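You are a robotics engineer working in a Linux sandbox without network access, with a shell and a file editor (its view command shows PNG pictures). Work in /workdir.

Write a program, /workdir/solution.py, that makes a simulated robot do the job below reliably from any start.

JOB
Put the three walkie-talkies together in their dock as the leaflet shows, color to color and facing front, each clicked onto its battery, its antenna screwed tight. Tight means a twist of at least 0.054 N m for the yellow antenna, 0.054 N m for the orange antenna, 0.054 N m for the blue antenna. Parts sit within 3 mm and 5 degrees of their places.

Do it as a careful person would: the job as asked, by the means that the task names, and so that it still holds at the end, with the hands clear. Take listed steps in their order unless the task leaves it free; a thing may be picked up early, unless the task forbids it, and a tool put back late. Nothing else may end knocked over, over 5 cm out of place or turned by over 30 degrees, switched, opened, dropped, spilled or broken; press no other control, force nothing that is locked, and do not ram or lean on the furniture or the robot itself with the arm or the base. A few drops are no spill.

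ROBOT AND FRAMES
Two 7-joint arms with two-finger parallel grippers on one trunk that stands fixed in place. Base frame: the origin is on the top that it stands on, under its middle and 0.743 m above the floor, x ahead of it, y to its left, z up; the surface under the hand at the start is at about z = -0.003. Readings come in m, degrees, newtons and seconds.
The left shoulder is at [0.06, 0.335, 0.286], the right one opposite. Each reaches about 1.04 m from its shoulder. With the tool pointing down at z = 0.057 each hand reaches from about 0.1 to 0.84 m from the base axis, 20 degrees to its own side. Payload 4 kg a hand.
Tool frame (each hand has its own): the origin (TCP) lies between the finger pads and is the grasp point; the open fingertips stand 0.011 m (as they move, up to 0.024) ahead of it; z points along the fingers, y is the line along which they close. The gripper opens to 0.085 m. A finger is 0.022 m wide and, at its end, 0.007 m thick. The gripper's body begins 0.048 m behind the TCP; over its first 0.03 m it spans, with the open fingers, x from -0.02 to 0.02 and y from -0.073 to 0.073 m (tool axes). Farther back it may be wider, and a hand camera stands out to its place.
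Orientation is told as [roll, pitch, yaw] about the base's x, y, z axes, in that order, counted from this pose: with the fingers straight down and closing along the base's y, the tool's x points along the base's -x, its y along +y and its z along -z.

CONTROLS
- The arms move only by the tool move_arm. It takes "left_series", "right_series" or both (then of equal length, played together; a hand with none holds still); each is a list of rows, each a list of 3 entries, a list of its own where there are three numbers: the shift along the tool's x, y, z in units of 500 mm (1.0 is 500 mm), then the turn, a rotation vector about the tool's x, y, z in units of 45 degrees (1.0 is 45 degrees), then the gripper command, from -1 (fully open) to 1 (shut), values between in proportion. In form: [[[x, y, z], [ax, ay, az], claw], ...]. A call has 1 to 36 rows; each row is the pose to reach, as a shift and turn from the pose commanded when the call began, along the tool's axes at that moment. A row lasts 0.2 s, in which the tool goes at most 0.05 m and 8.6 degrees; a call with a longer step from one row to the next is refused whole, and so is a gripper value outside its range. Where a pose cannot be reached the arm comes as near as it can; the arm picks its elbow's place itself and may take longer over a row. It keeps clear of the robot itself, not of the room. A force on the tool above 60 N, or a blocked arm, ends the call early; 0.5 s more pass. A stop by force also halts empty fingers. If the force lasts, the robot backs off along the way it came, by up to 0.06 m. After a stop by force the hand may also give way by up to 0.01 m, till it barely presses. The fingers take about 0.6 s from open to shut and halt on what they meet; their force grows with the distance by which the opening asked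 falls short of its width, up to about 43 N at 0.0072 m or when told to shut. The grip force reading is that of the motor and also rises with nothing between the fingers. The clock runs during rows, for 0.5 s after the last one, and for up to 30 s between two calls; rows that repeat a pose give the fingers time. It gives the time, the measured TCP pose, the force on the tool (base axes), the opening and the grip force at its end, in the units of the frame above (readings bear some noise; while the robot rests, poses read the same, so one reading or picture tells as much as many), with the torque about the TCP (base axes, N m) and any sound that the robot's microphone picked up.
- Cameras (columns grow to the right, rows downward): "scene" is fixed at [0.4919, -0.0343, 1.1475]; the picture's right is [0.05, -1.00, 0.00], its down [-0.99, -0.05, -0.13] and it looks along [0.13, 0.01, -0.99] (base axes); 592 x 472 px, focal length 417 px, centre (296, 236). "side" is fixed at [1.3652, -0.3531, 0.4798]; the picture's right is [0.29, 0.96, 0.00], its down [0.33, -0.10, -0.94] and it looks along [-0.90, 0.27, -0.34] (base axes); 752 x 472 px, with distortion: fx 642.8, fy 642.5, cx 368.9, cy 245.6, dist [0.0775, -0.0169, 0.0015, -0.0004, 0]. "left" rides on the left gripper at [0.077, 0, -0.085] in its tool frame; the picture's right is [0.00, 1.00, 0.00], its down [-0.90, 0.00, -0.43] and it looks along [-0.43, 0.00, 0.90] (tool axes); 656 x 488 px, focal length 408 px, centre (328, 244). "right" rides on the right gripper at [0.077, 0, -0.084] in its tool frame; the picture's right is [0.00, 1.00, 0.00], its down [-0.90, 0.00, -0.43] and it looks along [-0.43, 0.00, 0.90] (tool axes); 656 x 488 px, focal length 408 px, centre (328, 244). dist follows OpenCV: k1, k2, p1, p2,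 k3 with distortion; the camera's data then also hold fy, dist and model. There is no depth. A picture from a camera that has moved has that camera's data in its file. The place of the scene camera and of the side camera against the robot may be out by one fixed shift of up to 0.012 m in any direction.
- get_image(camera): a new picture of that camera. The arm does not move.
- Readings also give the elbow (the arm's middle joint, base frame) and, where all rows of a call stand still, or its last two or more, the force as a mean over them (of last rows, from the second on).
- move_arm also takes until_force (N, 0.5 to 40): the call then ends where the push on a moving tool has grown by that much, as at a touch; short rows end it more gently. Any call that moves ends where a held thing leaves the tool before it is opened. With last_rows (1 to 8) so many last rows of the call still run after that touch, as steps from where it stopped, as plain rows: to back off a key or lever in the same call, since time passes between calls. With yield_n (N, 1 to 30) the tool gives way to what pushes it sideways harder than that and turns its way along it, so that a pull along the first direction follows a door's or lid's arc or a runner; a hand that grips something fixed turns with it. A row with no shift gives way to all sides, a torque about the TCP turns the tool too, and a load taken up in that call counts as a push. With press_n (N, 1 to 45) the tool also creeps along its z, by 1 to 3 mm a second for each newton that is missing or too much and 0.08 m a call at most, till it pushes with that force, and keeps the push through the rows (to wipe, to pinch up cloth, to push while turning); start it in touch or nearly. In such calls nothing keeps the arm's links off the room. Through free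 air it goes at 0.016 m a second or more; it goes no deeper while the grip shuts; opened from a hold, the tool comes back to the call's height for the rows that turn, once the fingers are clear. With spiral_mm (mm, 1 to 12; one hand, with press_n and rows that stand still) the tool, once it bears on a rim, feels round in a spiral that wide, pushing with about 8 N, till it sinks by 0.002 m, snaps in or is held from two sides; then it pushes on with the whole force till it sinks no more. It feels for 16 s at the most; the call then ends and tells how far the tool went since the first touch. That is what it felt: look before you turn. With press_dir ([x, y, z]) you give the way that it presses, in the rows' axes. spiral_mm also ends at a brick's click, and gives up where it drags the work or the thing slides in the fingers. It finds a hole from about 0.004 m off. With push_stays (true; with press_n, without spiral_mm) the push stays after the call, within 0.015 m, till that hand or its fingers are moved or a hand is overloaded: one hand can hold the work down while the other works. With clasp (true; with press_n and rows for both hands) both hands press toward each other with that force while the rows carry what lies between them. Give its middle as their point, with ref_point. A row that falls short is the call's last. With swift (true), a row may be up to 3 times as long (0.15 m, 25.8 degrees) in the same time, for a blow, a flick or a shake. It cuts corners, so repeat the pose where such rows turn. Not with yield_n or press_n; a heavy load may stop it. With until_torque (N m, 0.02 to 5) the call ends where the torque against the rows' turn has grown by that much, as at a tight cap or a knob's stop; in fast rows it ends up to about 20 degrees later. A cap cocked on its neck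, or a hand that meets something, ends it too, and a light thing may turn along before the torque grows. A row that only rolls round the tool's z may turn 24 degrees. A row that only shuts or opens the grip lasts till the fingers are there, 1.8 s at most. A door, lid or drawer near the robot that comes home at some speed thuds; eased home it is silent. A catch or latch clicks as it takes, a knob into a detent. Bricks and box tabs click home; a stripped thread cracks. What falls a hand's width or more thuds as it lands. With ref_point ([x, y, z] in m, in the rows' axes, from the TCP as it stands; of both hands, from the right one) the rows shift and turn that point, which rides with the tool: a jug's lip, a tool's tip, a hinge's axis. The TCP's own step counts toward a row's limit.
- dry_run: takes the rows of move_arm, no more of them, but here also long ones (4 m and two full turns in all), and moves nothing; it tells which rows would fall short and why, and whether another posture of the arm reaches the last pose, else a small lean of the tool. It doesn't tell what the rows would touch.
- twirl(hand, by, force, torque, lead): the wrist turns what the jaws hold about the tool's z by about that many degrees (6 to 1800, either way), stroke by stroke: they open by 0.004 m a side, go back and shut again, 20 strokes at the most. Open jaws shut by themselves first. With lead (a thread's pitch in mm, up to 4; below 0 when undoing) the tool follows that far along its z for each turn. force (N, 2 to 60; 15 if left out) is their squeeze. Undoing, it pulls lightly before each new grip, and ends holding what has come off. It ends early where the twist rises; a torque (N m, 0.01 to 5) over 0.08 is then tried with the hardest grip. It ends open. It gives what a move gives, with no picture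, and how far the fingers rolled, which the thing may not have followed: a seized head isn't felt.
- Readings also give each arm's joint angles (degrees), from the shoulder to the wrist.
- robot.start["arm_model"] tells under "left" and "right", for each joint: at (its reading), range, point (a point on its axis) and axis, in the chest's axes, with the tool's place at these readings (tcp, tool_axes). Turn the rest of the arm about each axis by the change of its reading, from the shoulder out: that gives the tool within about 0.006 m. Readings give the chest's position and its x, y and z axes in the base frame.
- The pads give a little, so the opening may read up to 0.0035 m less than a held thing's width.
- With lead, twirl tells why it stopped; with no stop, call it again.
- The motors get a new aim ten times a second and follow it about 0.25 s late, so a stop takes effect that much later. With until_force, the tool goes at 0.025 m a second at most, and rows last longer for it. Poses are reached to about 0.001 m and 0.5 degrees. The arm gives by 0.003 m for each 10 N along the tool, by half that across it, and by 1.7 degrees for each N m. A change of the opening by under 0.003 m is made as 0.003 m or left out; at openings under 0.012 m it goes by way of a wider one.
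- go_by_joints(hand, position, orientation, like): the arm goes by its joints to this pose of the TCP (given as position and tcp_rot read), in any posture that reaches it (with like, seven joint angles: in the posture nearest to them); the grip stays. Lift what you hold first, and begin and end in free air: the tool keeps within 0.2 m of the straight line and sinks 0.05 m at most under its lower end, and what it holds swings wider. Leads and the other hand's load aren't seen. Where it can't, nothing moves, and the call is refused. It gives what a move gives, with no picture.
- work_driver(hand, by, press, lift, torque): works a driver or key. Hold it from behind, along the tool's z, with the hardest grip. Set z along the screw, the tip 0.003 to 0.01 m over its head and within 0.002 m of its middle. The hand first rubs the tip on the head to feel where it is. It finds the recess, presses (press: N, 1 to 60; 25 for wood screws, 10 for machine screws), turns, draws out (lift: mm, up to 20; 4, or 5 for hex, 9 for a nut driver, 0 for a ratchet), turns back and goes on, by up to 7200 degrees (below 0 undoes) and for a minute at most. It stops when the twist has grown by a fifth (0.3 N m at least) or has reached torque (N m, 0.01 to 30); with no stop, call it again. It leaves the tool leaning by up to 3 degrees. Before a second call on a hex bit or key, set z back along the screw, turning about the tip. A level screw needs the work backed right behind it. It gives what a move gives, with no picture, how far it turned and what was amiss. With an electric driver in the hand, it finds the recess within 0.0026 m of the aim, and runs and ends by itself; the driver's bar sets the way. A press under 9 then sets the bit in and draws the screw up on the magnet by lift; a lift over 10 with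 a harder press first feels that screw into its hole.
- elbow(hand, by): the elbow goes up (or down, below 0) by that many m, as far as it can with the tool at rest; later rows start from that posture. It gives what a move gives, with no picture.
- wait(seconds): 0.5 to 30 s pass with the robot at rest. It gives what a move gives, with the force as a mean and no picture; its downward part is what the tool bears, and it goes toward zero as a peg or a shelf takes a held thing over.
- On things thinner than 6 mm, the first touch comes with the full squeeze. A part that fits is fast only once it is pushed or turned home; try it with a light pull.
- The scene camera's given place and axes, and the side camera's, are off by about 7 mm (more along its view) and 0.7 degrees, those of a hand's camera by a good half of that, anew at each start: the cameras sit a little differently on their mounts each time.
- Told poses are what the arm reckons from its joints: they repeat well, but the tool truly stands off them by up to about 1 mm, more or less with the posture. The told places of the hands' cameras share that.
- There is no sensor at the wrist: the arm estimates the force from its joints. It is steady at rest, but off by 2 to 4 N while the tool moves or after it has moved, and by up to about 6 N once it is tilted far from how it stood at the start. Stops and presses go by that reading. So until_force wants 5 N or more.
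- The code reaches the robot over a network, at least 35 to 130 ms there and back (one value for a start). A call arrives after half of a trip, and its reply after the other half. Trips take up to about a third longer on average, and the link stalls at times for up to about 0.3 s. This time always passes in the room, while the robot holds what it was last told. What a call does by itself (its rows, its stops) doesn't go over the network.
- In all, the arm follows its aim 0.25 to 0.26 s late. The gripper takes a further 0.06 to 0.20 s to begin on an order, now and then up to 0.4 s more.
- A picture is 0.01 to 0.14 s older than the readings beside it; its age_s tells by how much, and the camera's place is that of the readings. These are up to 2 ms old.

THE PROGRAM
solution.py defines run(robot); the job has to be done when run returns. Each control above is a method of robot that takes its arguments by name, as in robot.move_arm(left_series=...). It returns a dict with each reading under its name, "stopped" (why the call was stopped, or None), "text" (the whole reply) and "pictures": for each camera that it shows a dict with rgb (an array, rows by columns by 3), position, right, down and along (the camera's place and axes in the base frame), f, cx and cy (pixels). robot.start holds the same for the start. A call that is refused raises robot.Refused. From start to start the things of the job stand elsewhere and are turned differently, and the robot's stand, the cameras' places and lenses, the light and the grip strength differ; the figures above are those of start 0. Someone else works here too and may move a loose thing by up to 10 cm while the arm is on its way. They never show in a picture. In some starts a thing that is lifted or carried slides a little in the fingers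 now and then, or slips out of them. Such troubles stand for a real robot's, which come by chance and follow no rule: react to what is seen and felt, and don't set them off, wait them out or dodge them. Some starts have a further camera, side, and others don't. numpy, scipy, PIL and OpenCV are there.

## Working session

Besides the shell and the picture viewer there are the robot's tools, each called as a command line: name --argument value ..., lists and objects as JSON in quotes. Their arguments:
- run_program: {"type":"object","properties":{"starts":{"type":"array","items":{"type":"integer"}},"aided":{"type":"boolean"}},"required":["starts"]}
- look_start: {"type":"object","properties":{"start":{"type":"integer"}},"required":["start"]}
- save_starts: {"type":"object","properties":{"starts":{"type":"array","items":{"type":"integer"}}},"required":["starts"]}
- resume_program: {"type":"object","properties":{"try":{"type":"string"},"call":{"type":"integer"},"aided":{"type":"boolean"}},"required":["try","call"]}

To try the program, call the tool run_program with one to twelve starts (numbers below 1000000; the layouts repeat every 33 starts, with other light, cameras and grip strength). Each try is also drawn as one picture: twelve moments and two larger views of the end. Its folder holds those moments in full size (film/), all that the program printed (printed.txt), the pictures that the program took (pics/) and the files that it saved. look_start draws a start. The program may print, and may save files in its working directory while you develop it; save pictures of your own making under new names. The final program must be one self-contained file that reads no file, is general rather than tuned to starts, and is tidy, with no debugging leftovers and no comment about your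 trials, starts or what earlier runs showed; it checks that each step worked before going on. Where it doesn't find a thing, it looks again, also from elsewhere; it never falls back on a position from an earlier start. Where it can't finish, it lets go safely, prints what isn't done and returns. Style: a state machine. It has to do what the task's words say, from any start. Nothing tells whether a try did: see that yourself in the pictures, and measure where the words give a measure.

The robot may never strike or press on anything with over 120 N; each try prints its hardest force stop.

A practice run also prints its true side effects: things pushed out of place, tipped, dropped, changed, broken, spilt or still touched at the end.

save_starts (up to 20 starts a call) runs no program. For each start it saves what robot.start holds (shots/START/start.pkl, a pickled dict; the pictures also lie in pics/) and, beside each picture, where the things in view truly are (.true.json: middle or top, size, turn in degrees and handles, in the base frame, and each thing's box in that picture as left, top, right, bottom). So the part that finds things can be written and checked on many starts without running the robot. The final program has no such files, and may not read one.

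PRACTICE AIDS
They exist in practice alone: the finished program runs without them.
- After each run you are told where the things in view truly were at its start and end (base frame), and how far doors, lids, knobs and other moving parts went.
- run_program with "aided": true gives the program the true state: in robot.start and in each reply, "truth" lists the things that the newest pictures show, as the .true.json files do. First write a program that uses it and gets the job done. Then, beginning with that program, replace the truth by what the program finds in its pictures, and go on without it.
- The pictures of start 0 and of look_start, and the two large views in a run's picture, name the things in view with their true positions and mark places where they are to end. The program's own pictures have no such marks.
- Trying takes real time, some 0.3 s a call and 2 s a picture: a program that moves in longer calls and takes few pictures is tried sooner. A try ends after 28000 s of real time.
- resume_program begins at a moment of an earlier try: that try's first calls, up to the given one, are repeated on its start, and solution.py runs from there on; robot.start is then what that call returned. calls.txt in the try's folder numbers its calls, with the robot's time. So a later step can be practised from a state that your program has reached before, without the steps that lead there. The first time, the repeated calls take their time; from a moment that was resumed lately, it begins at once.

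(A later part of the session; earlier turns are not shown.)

```bash
cd /workdir && ls && ls dev dev/src && wc -l dev/src/*.py
```

```text
dev
pics
runs
shots
solution.py
start0
dev:
base.py
build.py
c
collect.py
data.py
ed.py
hook.py
m.png
m0.png
m1.png
m2.png
m_near.png
mont.py
off.py
ortho.py
py
reg.py
regsum.py
src
src_before_tidy
src_run025
tab.py

dev/src:
00_head.py
10_shapes.py
20_vision.py
30_finding.py
40_arm.py
50_scene.py
60_plan.py
70_hands.py
80_job.py
  121 dev/src/00_head.py
   91 dev/src/10_shapes.py
  290 dev/src/20_vision.py
  245 dev/src/30_finding.py
  206 dev/src/40_arm.py
  214 dev/src/50_scene.py
   96 dev/src/60_plan.py
  182 dev/src/70_hands.py
  424 dev/src/80_job.py
 1869 total
```

```bash
cd /workdir && cat dev/src/00_head.py dev/src/10_shapes.py
```

```text
"""Assemble three walkie-talkies in their dock: batteries, then radios, then antennas.

Things are found by fitting their known shapes to the hand cameras' pictures. A planner picks
the arm and the grasp, and sets a part down on the way if it has to be stood up, turned or
handed over. The class Job at the end is the state machine that runs and checks the steps.

Lengths are in metres, angles in radians; a pose is a 4 x 4 matrix in the base frame.
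"""
import contextlib
import itertools
from collections import Counter, defaultdict, namedtuple
from enum import Enum

import cv2
import numpy as np
from scipy.ndimage import maximum_filter1d
from scipy.spatial.transform import Rotation

DEG = np.pi / 180
X, Y, Z = np.eye(3)
TOOL_DOWN = np.diag([-1.0, 1.0, -1.0, 1.0])


class Setback(Exception):
    """A step did not work; the state machine decides how to go on."""


class DockMoved(Setback):
    """The dock has to be found anew."""


# ---------------------------------------------------------------- geometry

def shift(offset):
    pose = np.eye(4)
    pose[:3, 3] = offset
    return pose


def turn(rotation_vector):
    pose = np.eye(4)
    pose[:3, :3] = cv2.Rodrigues(np.asarray(rotation_vector, float))[0]
    return pose


def nudge(step):
    """The pose of a shift step[:3] with a turn step[3:]."""
    return shift(step[:3]) @ turn(step[3:])


def step_of(pose):
    return np.r_[pose[:3, 3], Rotation.from_matrix(pose[:3, :3]).as_rotvec()]


def between(first, second):
    """The second pose as seen from the first."""
    return np.linalg.inv(first) @ second


def gap(first, second):
    """Distance and angle between two poses."""
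    step = step_of(between(first, second))
    return np.linalg.norm(step[:3]), np.linalg.norm(step[3:])


def apply(pose, points):
    """Points carried by one pose or by each of a stack of poses."""
    return points @ np.swapaxes(pose[..., :3, :3], -1, -2) + pose[..., None, :3, 3]


def unit(vectors):
    return vectors / np.maximum(np.linalg.norm(vectors, axis=-1, keepdims=True), 1e-12)


def dot(first, second):
    return np.sum(first * second, axis=-1)


def wrap(angle):
    return (angle + np.pi) % (2 * np.pi) - np.pi


def bearing(vector):
    return np.arctan2(vector[..., 1], vector[..., 0])


def angle_about(axis, first, second):
    return np.arctan2(dot(axis, np.cross(first, second)), dot(first, second))


def ramp(value, zero, one):
    return np.clip((value - zero) / (one - zero), 0, 1)


def span(half, middle=0.0):
    return middle - half, middle + half


class Block:
    """A box that the hand has to keep clear of, given by two corners in its own frame."""

    def __init__(self, pose, low, high):
        self.pose = pose @ shift(np.add(low, high) / 2)
        self.half = np.subtract(high, low) / 2
        self.bottom, self.top = span(np.abs(self.pose[2, :3]) @ self.half, self.pose[2, 3])

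    def distance(self, points):
        beyond = np.abs((points - self.pose[:3, 3]) @ self.pose[:3, :3]) - self.half
        return np.linalg.norm(np.maximum(beyond, 0), axis=-1) + np.minimum(beyond.max(-1), 0)

    def distance_in_plan(self, points):
        return np.maximum(self.distance(points * [1, 1, 0] + Z * self.pose[2, 3]), 0)


def clearance(poses, balls, blocks):
    """For each pose, the least room between the blocks and balls (x, y, z, radius) riding on it."""
    centres = apply(poses, balls[:, :3])
    room = np.full(centres.shape[:-2], np.inf)
    for block in blocks:
        room = np.minimum(room, (block.distance(centres) - balls[:, 3]).min(-1))
    return room


# ---------------------------------------------------------------- shapes
# Every part has its origin in the middle of its foot, z up and its front toward -y.
# The dock's origin is the middle of its top, the leaflet's the middle of its front edge.

COLOURS = ("yellow", "orange", "blue")
KINDS = ("battery", "radio", "antenna")
POCKET_X = {"yellow": -0.088, "orange": 0.0, "blue": 0.088}
DOCK_HALF, DOCK_HEIGHT, POCKET_DEPTH = (0.134, 0.05), 0.042, 0.028
HALF_WIDTH, HALF_DEPTH = 0.027, 0.016
BATTERY_HEIGHT, PLUG_HEIGHT = 0.058, 0.008
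RADIO_HEIGHT, KNOB_HEIGHT, STUD_X, STUD_HEIGHT = 0.082, 0.009, -0.015, 0.005
ANTENNA_WIDTH, THREAD_PITCH, THREAD_TURNS = 0.015, 0.001, 3
LEAFLET_HALF, LEAFLET_DEPTH, LEAFLET_HEIGHT, LEAFLET_RUN = 0.215, 0.2, 0.27, 0.577
TRAY_FLOOR, TRAY_RIM, HOLDER_HEIGHT = 0.004, 0.012, 0.012

# A convex piece. Its finish is a colour, "paint" (the part's own colour), "dark", "grey", "brass"
# or "print". It sits on the face of the part's first piece that has the normal `facing`.
Piece = namedtuple("Piece", "corners finish facing")


def box(x, y, z, finish, facing=None, rounding=0.0):
    corners = np.array(list(itertools.product(x, y, z)), float)
    if rounding:
        outward = np.sign(corners - corners.mean(0))[:, None]
        octant = unit(np.array(list(itertools.product((0.0, 1.0), repeat=3))[1:]))
        corners = (corners[:, None] + outward * rounding * (octant - 1)).reshape(-1, 3)
    return Piece(corners, finish, facing)


def cylinder(x, rings, finish, facing=None):
    angles = np.arange(20) * np.pi / 10
    return Piece(np.array([(x + radius * np.cos(a), radius * np.sin(a), z)
                           for z, radius in rings for a in angles]), finish, facing)


SHAPES = {
    "battery": [
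        box(span(HALF_WIDTH), span(HALF_DEPTH), (0, BATTERY_HEIGHT), "paint", rounding=0.0024),
        box(span(0.0176), span(0.0076), (BATTERY_HEIGHT, BATTERY_HEIGHT + PLUG_HEIGHT), "dark", Z),
        box(span(0.02), [-HALF_DEPTH], (0.032, 0.052), "print", -Y)],
    "radio": [
        box(span(HALF_WIDTH), span(HALF_DEPTH), (0, RADIO_HEIGHT), "paint", rounding=0.003),
        cylinder(0.017, [(RADIO_HEIGHT, 0.0065), (RADIO_HEIGHT + KNOB_HEIGHT, 0.0065)], "dark", Z),
        cylinder(STUD_X, [(RADIO_HEIGHT, 0.0028), (RADIO_HEIGHT + STUD_HEIGHT, 0.0026)], "brass", Z),
        box(span(0.021), [-HALF_DEPTH], (0.008, 0.0755), "print", -Y),
        box([-HALF_WIDTH - 0.0006], span(0.007), (0.0395, 0.0685), "dark", -X)],
    "antenna": [
        cylinder(0, [(0, 0.0075), (0.038, 0.0075), (0.04, 0.0063)], "paint"),
        cylinder(0, [(0.04, 0.0059), (0.072, 0.005), (0.075, 0.0036)], "dark", Z)],
    "dock": [box(span(DOCK_HALF[0]), span(DOCK_HALF[1]), (-DOCK_HEIGHT, 0), "grey", rounding=0.004)]
    + [box(span(0.028, x), span(0.017), [0], "dark", Z) for x in POCKET_X.values()]
    + [box(span(0.03, x), span(0.009, -0.033), [0], colour, Z) for colour, x in POCKET_X.items()],
    "leaflet": [Piece(np.array([(x, y, z) for x in span(LEAFLET_HALF) for y, z in (
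        (0, 0), (LEAFLET_DEPTH, 0), (LEAFLET_RUN * LEAFLET_HEIGHT, LEAFLET_HEIGHT))]), "print", None)],
}


class Key(namedtuple("Key", "kind colour")):
    def __str__(self):
        return f"{self.colour} {self.kind}"


class Thing:
    """A part, the dock or the leaflet. What lies lower than `sunk_to` is hidden in a pocket or holder."""

    def __init__(self, kind, colour=None, pose=None, sunk_to=-np.inf):
        self.kind, self.colour, self.pose, self.sunk_to = kind, colour, pose, sunk_to
        self.key, self.pieces, self.votes, self.mark = Key(kind, colour), SHAPES[kind], np.zeros(4), 0.0
        corners = np.vstack([piece.corners for piece in self.pieces])
        self.low, self.high = corners.min(0), corners.max(0)
        self.body = np.ptp(self.pieces[0].corners, axis=0)
        self.core = self.pieces[0].corners.min(0) + self.body / 2

    def __str__(self):
        return str(self.key)

    def at(self, pose):
        return Thing(self.kind, self.colour, pose, self.sunk_to)

    @property
    def middle(self):
        return apply(self.pose, self.core[None])[0]

    @property
    def leans(self):
        return np.abs(self.pose[2, :3]).max() < np.cos(6 * DEG)

    def block(self):
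        return Block(self.pose, self.low, self.high)
```

```bash
cd /workdir && cat dev/src/40_arm.py dev/src/60_plan.py
```

```text
# ---------------------------------------------------------------- arms

WIDE_OPEN, FINGER_PLAY, STAND_OFF = 0.085, 0.009, 0.07
# How far the middle of a way may be shifted, along it and across it.
BOWS = [(0.08, 0), (-0.08, 0), (0, 0)]
BOWS += [(0, side * aside) for aside in (0.05, 0.1, 0.17, 0.26) for side in (1, -1)]
LIMB_RADIUS, ELBOW_SAG = 0.065, 55 * DEG


def fingertip_lead(opening):
    """How far the fingertips stand ahead of the TCP; they swing on links of 57.5 mm."""
    return np.sqrt(0.0575 ** 2 - (0.037 - (WIDE_OPEN - opening) / 2) ** 2) - 0.033


def hand_balls(opening):
    """Balls that cover fingers, gripper, camera and wrist, in the tool frame."""
    tip, pad = fingertip_lead(opening), opening / 2
    finger = [(0.0075, pad + 0.004, tip - 0.0035, 0.0045), (0, pad + 0.004, tip - 0.0035, 0.0045),
              (0.007, pad + 0.005, tip - 0.012, 0.0055), (0.006, pad + 0.007, tip - 0.021, 0.007),
              (0.006, pad + 0.008, tip - 0.033, 0.008), (0.004, pad + 0.019, tip - 0.051, 0.014),
              (0.008, pad / 2 + 0.02, -0.06, 0.013), (0, pad / 3 + 0.044, -0.072, 0.018),
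              (0, 0.035, -0.095, 0.03)]
    balls = {(sx * x, sy * y, z, r) for x, y, z, r in finger for sx in (-1, 1) for sy in (-1, 1)}
    balls |= {(0, 0, -0.105, 0.043), (0, 0, -0.15, 0.05), (0, 0, -0.2, 0.05), (0, 0, -0.255, 0.055),
              (0, 0, -0.31, 0.065), (0.055, 0, -0.12, 0.025)}
    for side in (-1, 1):
        balls |= {(0.083, side * 0.01, -0.098, 0.028), (0.058, side * 0.025, -0.17, 0.035)}
    return np.array(sorted(balls))


Posture = namedtuple("Posture", "stretch heading stoop swing bend roll")


class Arm:
    """One arm: its readings, what it can reach, and its moves."""

    def __init__(self, robot, side):
        self.robot, self.side = robot, side
        model = robot.start["arm_model"][side]
        joints = np.array(model["point"] + [model["tcp"]])
        self.shoulder = joints[1] + robot.start["chest position"]
        self.upper, self.fore, self.hand = np.linalg.norm(joints[3::2] - joints[1:7:2], axis=1)
        self.heading_sign = np.sign(model["axis"][0][2])
        self.roll_sign = np.sign(np.dot(model["axis"][6], joints[7] - joints[5]))
        self.asked_opening, self.fence, self.heard = WIDE_OPEN, [], set()
        self.lens_error, self.white = np.eye(4), np.ones(3, np.float32)
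        self.note(robot.start)
        self.lens = between(self.pose, camera_pose(robot.start["pictures"][side]))

    def note(self, reply):
        def reading(name):
            return np.array(reply[f"{self.side}_{name}"])

        tilt = Rotation.from_euler("xyz", reading("tcp_rot"), degrees=True).as_rotvec()
        self.pose = shift(reading("position")) @ turn(tilt) @ TOOL_DOWN
        self.joints = reading("joint angles") * DEG
        self.force, self.moment = reading("contact_force"), reading("moment")
        self.opening = float(reading("opening"))
        self.stopped = reply["stopped"]
        self.heard |= {sound for sound in ("snap", "click", "pop") if sound in str(reply.get("heard"))}

    def forearm(self, poses):
        """For tool poses, the frame at the wrist with z along the forearm and y along the elbow's axis."""
        wrist = poses[..., :3, 3] - self.hand * poses[..., :3, 2] - self.shoulder
        stretch, outward = np.linalg.norm(wrist, axis=-1, keepdims=True), unit(wrist * [1, 1, 0])
        cosine = (stretch ** 2 + self.fore ** 2 - self.upper ** 2) / (2 * stretch * self.fore)
        slope = np.arcsin(wrist[..., 2:] / stretch) - np.arccos(np.clip(cosine, -1, 1))
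        along, axis = outward * np.cos(slope) + Z * np.sin(slope), np.cross(Z, outward)
        frames = poses.copy()
        frames[..., :3, :] = np.stack([np.cross(axis, along), axis, along, wrist + self.shoulder], -1)
        return frames

    def posture(self, poses):
        """With the elbow up: the wrist's distance and heading, the upper arm's slant, the wrist's angles."""
        _, axis, along, wrist = np.moveaxis(self.forearm(poses)[..., :3, :], -1, 0)
        tool_x, tool_z, reach = poses[..., :3, 0], poses[..., :3, 2], wrist - self.shoulder
        hinge = unit(np.cross(along, tool_z))
        return Posture(stretch=np.linalg.norm(reach, axis=-1), heading=bearing(reach),
                       stoop=angle_about(axis, Z, reach - self.fore * along),
                       swing=angle_about(along, axis, hinge), bend=angle_about(hinge, along, tool_z),
                       roll=angle_about(tool_z, np.cross(tool_z, hinge), tool_x))

    def limb_room(self, poses):
        """The room between the fence and the arm's links, with the elbow up or sagging to either side."""
        along, wrist = np.moveaxis(self.forearm(poses)[..., :3, 2:], -1, 0)
        top, line = wrist - self.fore * along, unit(wrist - self.shoulder)
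        aside = np.cross(line, top - self.shoulder)
        elbows = np.array([top + np.sin(sag) * aside + (1 - np.cos(sag)) * np.cross(line, aside)
                           for sag in (-ELBOW_SAG, 0, ELBOW_SAG)])
        points = np.array([elbows + share * (end - elbows)
                           for end, most in ((self.shoulder, 0.6), (wrist, 0.8))
                           for share in np.linspace(0, most, 5)])
        rooms = [block.distance(points).min((0, 1)) - LIMB_RADIUS for block in self.fence]
        return np.min([np.ones(wrist.shape[:-1]), *rooms], axis=0)

    def loads(self, poses):
        """How near each pose comes to each of the arm's limits: 1 at the limit, 0 or less at ease."""
        stretch, heading, _, swing, bend, roll = self.posture(poses)
        return np.stack([(stretch - self.upper - self.fore + 0.06) / 0.048, (0.31 - stretch) / 0.052,
                         (np.abs(heading) - 130 * DEG) / (40 * DEG), (np.abs(swing) - 60 * DEG) / (55 * DEG),
                         (bend - 98 * DEG) / (15 * DEG), (32 * DEG - bend) / (20 * DEG),
                         1 - self.limb_room(poses) / 0.02, (np.abs(roll) - 150 * DEG) / (22 * DEG)], -1)

    def rearing(self, poses):
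        """From 0 to 1 as the upper arm comes upright, where the shoulder tends to turn back to front."""
        return ramp(self.posture(poses).stoop, 16 * DEG, 0)

    def strain(self, poses):
        """How awkward each pose is: 0 at ease, infinite out of reach."""
        loads, roll = np.maximum(self.loads(poses), 0), np.abs(self.posture(poses).roll)
        unease = dot(loads, loads) + 0.6 * ramp(roll, np.pi / 2, np.pi) ** 2 + 0.4 * self.rearing(poses)
        return np.where(loads.max(-1) > 1, np.inf, unease)

    def allows(self, way):
        """Whether the way keeps about within the limits, the wrist's roll apart."""
        loads = self.loads(way)[:, :-1]
        return (loads < np.maximum(loads[0], 1) + 0.2).all()

    def to_polar(self, pose):
        """A pose as radius, heading and height about the shoulder, lean (two numbers) and yaw."""
        offset = pose[:3, 3] - self.shoulder
        local = turn(-Z * bearing(offset)) @ pose
        lean = unit(np.cross(-Z, local[:3, 2])) * np.arccos(np.clip(-local[2, 2], -1, 1))
        yaw = bearing((turn(-lean) @ local)[:3, 0])
        wrist = self.posture(pose).heading
        heading = wrist + wrap(bearing(offset) - wrist)
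        return np.array([np.hypot(*offset[:2]), heading, offset[2], *lean[:2], yaw])

    def from_polar(self, polar):
        radius, heading, height, lean_x, lean_y, yaw = polar
        return (shift(self.shoulder) @ turn(Z * heading) @ shift([radius, 0, height])
                @ turn([lean_x, lean_y, 0]) @ turn(Z * (yaw + np.pi)) @ TOOL_DOWN)

    def tracks(self, goal):
        """Ways round the shoulder to the goal, some bowed aside, with no regard to what is in them."""
        first, last = self.to_polar(self.pose), self.to_polar(goal)
        near, ahead = wrap(last[5] - first[5]), turn(Z * bearing(goal[:3, 3] - self.pose[:3, 3]))[:3, :2]
        leaning = np.abs([first[3:5], last[3:5]]).max() > 20 * DEG
        for spin, righting in itertools.product((near, near - np.sign(near) * 2 * np.pi), range(1 + leaning)):
            last[5] = first[5] + spin
            count = np.abs((last - first) / [0.025, 0.025 / last[0], 0.04, 0.1, 0.1, 0.13]).max()
            polar = np.linspace(first, last, int(count) + 3)
            bow = np.sin(np.linspace(0, np.pi, len(polar)))[:, None]
            polar[:, 3:5] *= 1 - righting * bow
            direct = np.array([self.from_polar(point) for point in polar])
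            rolls = np.unwrap(np.r_[self.roll_sign * self.joints[6], self.posture(direct).roll])
            if abs(rolls[-1]) < 182 * DEG:
                for offset in BOWS:
                    track = direct.copy()
                    track[:, :3, 3] += bow * (ahead @ offset)
                    yield track

    def rows(self, poses, start):
        """The poses as rows of a call; turns past a half circle are counted on, not wrapped."""
        claw = float(np.clip(1 - 2 * self.asked_opening / WIDE_OPEN, -1, 1))
        rows, spin = [], np.zeros(3)
        for pose in poses:
            offset, short_way = np.split(step_of(between(start, pose)), 2)
            spin = min(short_way, short_way - 2 * np.pi * unit(short_way),
                       key=lambda way: np.linalg.norm(way - spin))
            rows.append([(offset / 0.5).tolist(), (spin / (45 * DEG)).tolist(), claw])
        return {f"{self.side}_series": rows}

    def follow(self, corners, stride=0.045, swing=8.3 * DEG, **options):
        """Go in straight lines through the poses; False if the move was stopped."""
        poses = [self.pose]
        for corner in corners:
            start = poses[-1]
            count = max(1, int(np.ceil(np.max(np.divide(gap(start, corner), (stride, swing))))))
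            step = step_of(between(start, corner))
            poses += [start @ nudge(step * (i + 1) / count) for i in range(count)]
        for i in range(1, len(poses), 36):
            self.note(self.robot.move_arm(**self.rows(poses[i:i + 36], poses[i - 1]), **options))
            if self.stopped:
                return False
        return True

    def can_follow(self, way):
        picks = np.unique(np.linspace(0, len(way) - 1, 24).round().astype(int))
        return "short" not in self.robot.dry_run(**self.rows(way[picks], self.pose))["text"]

    def set_fingers(self, opening):
        self.asked_opening = opening
        self.follow([self.pose])

    def feel_toward(self, pose, force=8):
        """Go slowly to the pose; True if something was touched on the way."""
        return not self.follow([pose], stride=0.005, until_force=force)

    def back_off(self, distance=STAND_OFF):
        self.follow([self.pose @ shift(-Z * distance)], stride=0.015)

    def unwind(self, pose):
        """Go to the pose by the joints, into the usual posture; both ends have to be high in free air."""
        _, heading, stoop, swing, bend, roll = self.posture(pose)
        like = np.r_[self.heading_sign * heading, stoop, 0, np.pi / 2, swing, bend, self.roll_sign * roll]
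        angles = Rotation.from_matrix((pose @ TOOL_DOWN)[:3, :3]).as_euler("xyz", degrees=True)
        with contextlib.suppress(self.robot.Refused):
            self.note(self.robot.go_by_joints(hand=self.side, position=pose[:3, 3].tolist(),
                                              orientation=angles.tolist(), like=(like / DEG).tolist()))

    def raise_elbow(self):
        with contextlib.suppress(self.robot.Refused):
            self.note(self.robot.elbow(hand=self.side, by=0.25))


# ---------------------------------------------------------------- planning

# `pose` is the tool's in the part's frame.
Grasp = namedtuple("Grasp", "name pose width tilt cost")
# One pick and place. `stop` is where the part is set down, or None if it goes into its seat.
Hop = namedtuple("Hop", "cost key arm grasp stop")


def grasps_of(part):
    """Grasps across the part's width and depth, coming from over its top, its side or its foot."""
    grasps, top = [], part.body[2] - 0.026
    for spin in range(0, 360, 30 if part.kind == "antenna" else 90):
        width = part.body[0 if spin % 180 else 1]
        for tilt in (0, 15, -15, 30, -30, 45, -45, 60, -60, 90, -90, 120, -120):
            for height in {90: (top, part.body[2] / 2, 0.02), 120: (0.026,)}.get(abs(tilt), (top,)):
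                depth = np.interp(abs(tilt), (45, 90, 135), (-0.003, 0.0055, -0.003)) - fingertip_lead(width)
                pose = (shift(Z * height) @ turn(Z * spin * DEG) @ TOOL_DOWN
                        @ turn(Y * tilt * DEG) @ shift(Z * depth))
                grasps.append(Grasp((spin, tilt, height), pose, width, abs(tilt), 10 * width))
    return grasps


def hold_costs(scene, arms, part, poses, grasps):
    """What it costs to hold the part, by arm, pose and grasp: infinite where it can't be done."""
    blocks = scene.fixtures + scene.blocks(part.key) + list(scene.holders.values())
    costs = np.full((len(arms), len(poses), len(grasps)), np.inf)
    for column, grasp in enumerate(grasps):
        tools, balls = poses @ grasp.pose, hand_balls(grasp.width + FINGER_PLAY)
        balls[balls[:, 3] > 0.02, 3] += 0.008
        lowest = (apply(tools, balls[:, :3])[..., 2] - balls[:, 3])[:, balls[:, 3] > 0.012].min(1)
        rows = np.flatnonzero((tools[:, 2, 2] < -0.45) & (np.abs(tools[:, 2, 1]) < 0.4)
                              & (lowest > scene.level + TRAY_RIM + 0.005))
        tools = tools[rows]
        stages = np.array([tools, tools @ shift(-Z * 0.02), tools @ shift(-Z * STAND_OFF),
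                           shift(Z * 0.11) @ tools])
        room = clearance(stages, balls, blocks).min(0)
        common = np.where(room > 0, 2 * ramp(room, 0.006, 0) ** 2, np.inf) + 2 * (1 + tools[:, 2, 2])
        for layer, arm in enumerate(arms):
            costs[layer, rows, column] = common + arm.strain(stages).max(0)
    return costs


def first_hop(scene, arms, part, surcharge):
    """The first hop of the cheapest way from the part's place into its seat, or None.

    `surcharge(key, arm, grasp)` adds to the cost of that first hop.
    """
    grasps, yaws = grasps_of(part), np.arange(0, 360, 30) * DEG
    seat = scene.in_seat(part.key).pose
    seats = [seat @ turn(Z * yaw) for yaw in (yaws if part.kind == "antenna" else [0])]
    lying = [face for face in FACES[1:] if turn(face)[2, :3] @ part.pose[2, :3] > 0.7]
    stops = [resting(part, face, yaw, spot, scene.level)
             for spot in scene.free_spots(part.middle) for face in [FACES[0], *lying] for yaw in yaws]
    poses = np.array([part.pose, *stops, *seats])
    holding = hold_costs(scene, arms, part, poses, grasps)
    taking = holding + [grasp.cost for grasp in grasps]
    holding[:, -len(seats):] += [(grasp.tilt / 20) ** 2 if grasp.tilt <= 45 else np.inf for grasp in grasps]

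    stopover = (8 if part.kind == "antenna" else 2) + scene.brink(poses[:, :3, 3]) + 2 * sum(
        np.linalg.norm(poses[:, :3, 3] - end[:3, 3], axis=1) for end in (part.pose, seat))
    to_go = np.r_[np.full(1 + len(stops), np.inf), np.zeros(len(seats))]
    for _ in range(3):
        onward = (holding + to_go[:, None]).min(1, keepdims=True)
        to_go[1:-len(seats)] = ((taking + onward).min((0, 2)) + stopover)[1:-len(seats)]
    first = np.array([[surcharge(part.key, arm, grasp) for grasp in grasps] for arm in arms])
    totals = holding + to_go[:, None] + (first if part is scene.held else first + taking[:, 0])[:, None]
    layer, row, column = np.unravel_index(totals.argmin(), totals.shape)
    if np.isinf(totals.min()):
        return None
    return Hop(totals.min(), part.key, arms[layer], grasps[column], poses[row] if row <= len(stops) else None)


def viewpoints(scene, arm, target, distance, lean):
    """Tool poses from which the arm's camera sees the target from that far, and their costs."""
    sideways = np.cross(unit((target - arm.shoulder) * [1, 1, 0]), Z)
    aim = turn(lean) @ shift(-apply(arm.lens, np.array([[0, -0.08 * distance, distance]]))[0])
    tilts, yaws = np.array(list(itertools.product((0, 15, -15, 30, 45), range(0, 360, 15)))).T * DEG
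    poses = np.array([shift(target) @ turn(sideways * tilt) @ turn(Z * yaw) @ TOOL_DOWN @ aim
                      for tilt, yaw in zip(tilts, yaws)])
    room = clearance(poses, hand_balls(WIDE_OPEN), scene.fixtures + scene.blocks())
    free = (room > 0.02) & (poses[:, 2, 3] > scene.level + scene.headroom)
    return poses, np.where(free, arm.strain(poses) + np.abs(tilts) / (15 * DEG), np.inf)


def roll_range(scene, arm, point, but=None):
    """A run of upright tool poses, 10 degrees apart, that the wrist can roll through with ease."""
    upright = shift(point) @ TOOL_DOWN
    rolls = np.arange(-140, 141, 10) * DEG
    poses = np.array([upright @ turn(Z * (roll - arm.posture(upright).roll)) for roll in rolls])
    room = clearance(poses, hand_balls(0.03), scene.fixtures + scene.blocks(but))
    free = (room > 0.002) & np.isfinite(arm.strain(shift(Z * STAND_OFF) @ poses))
    runs = [np.arange(first, last) for first in range(len(rolls))
            for last in range(first, min(first + 15, len(rolls)) + 1) if free[first:last].all()]
    return poses[max(runs, key=lambda run: (len(run), -abs(rolls[run].sum())))]
```

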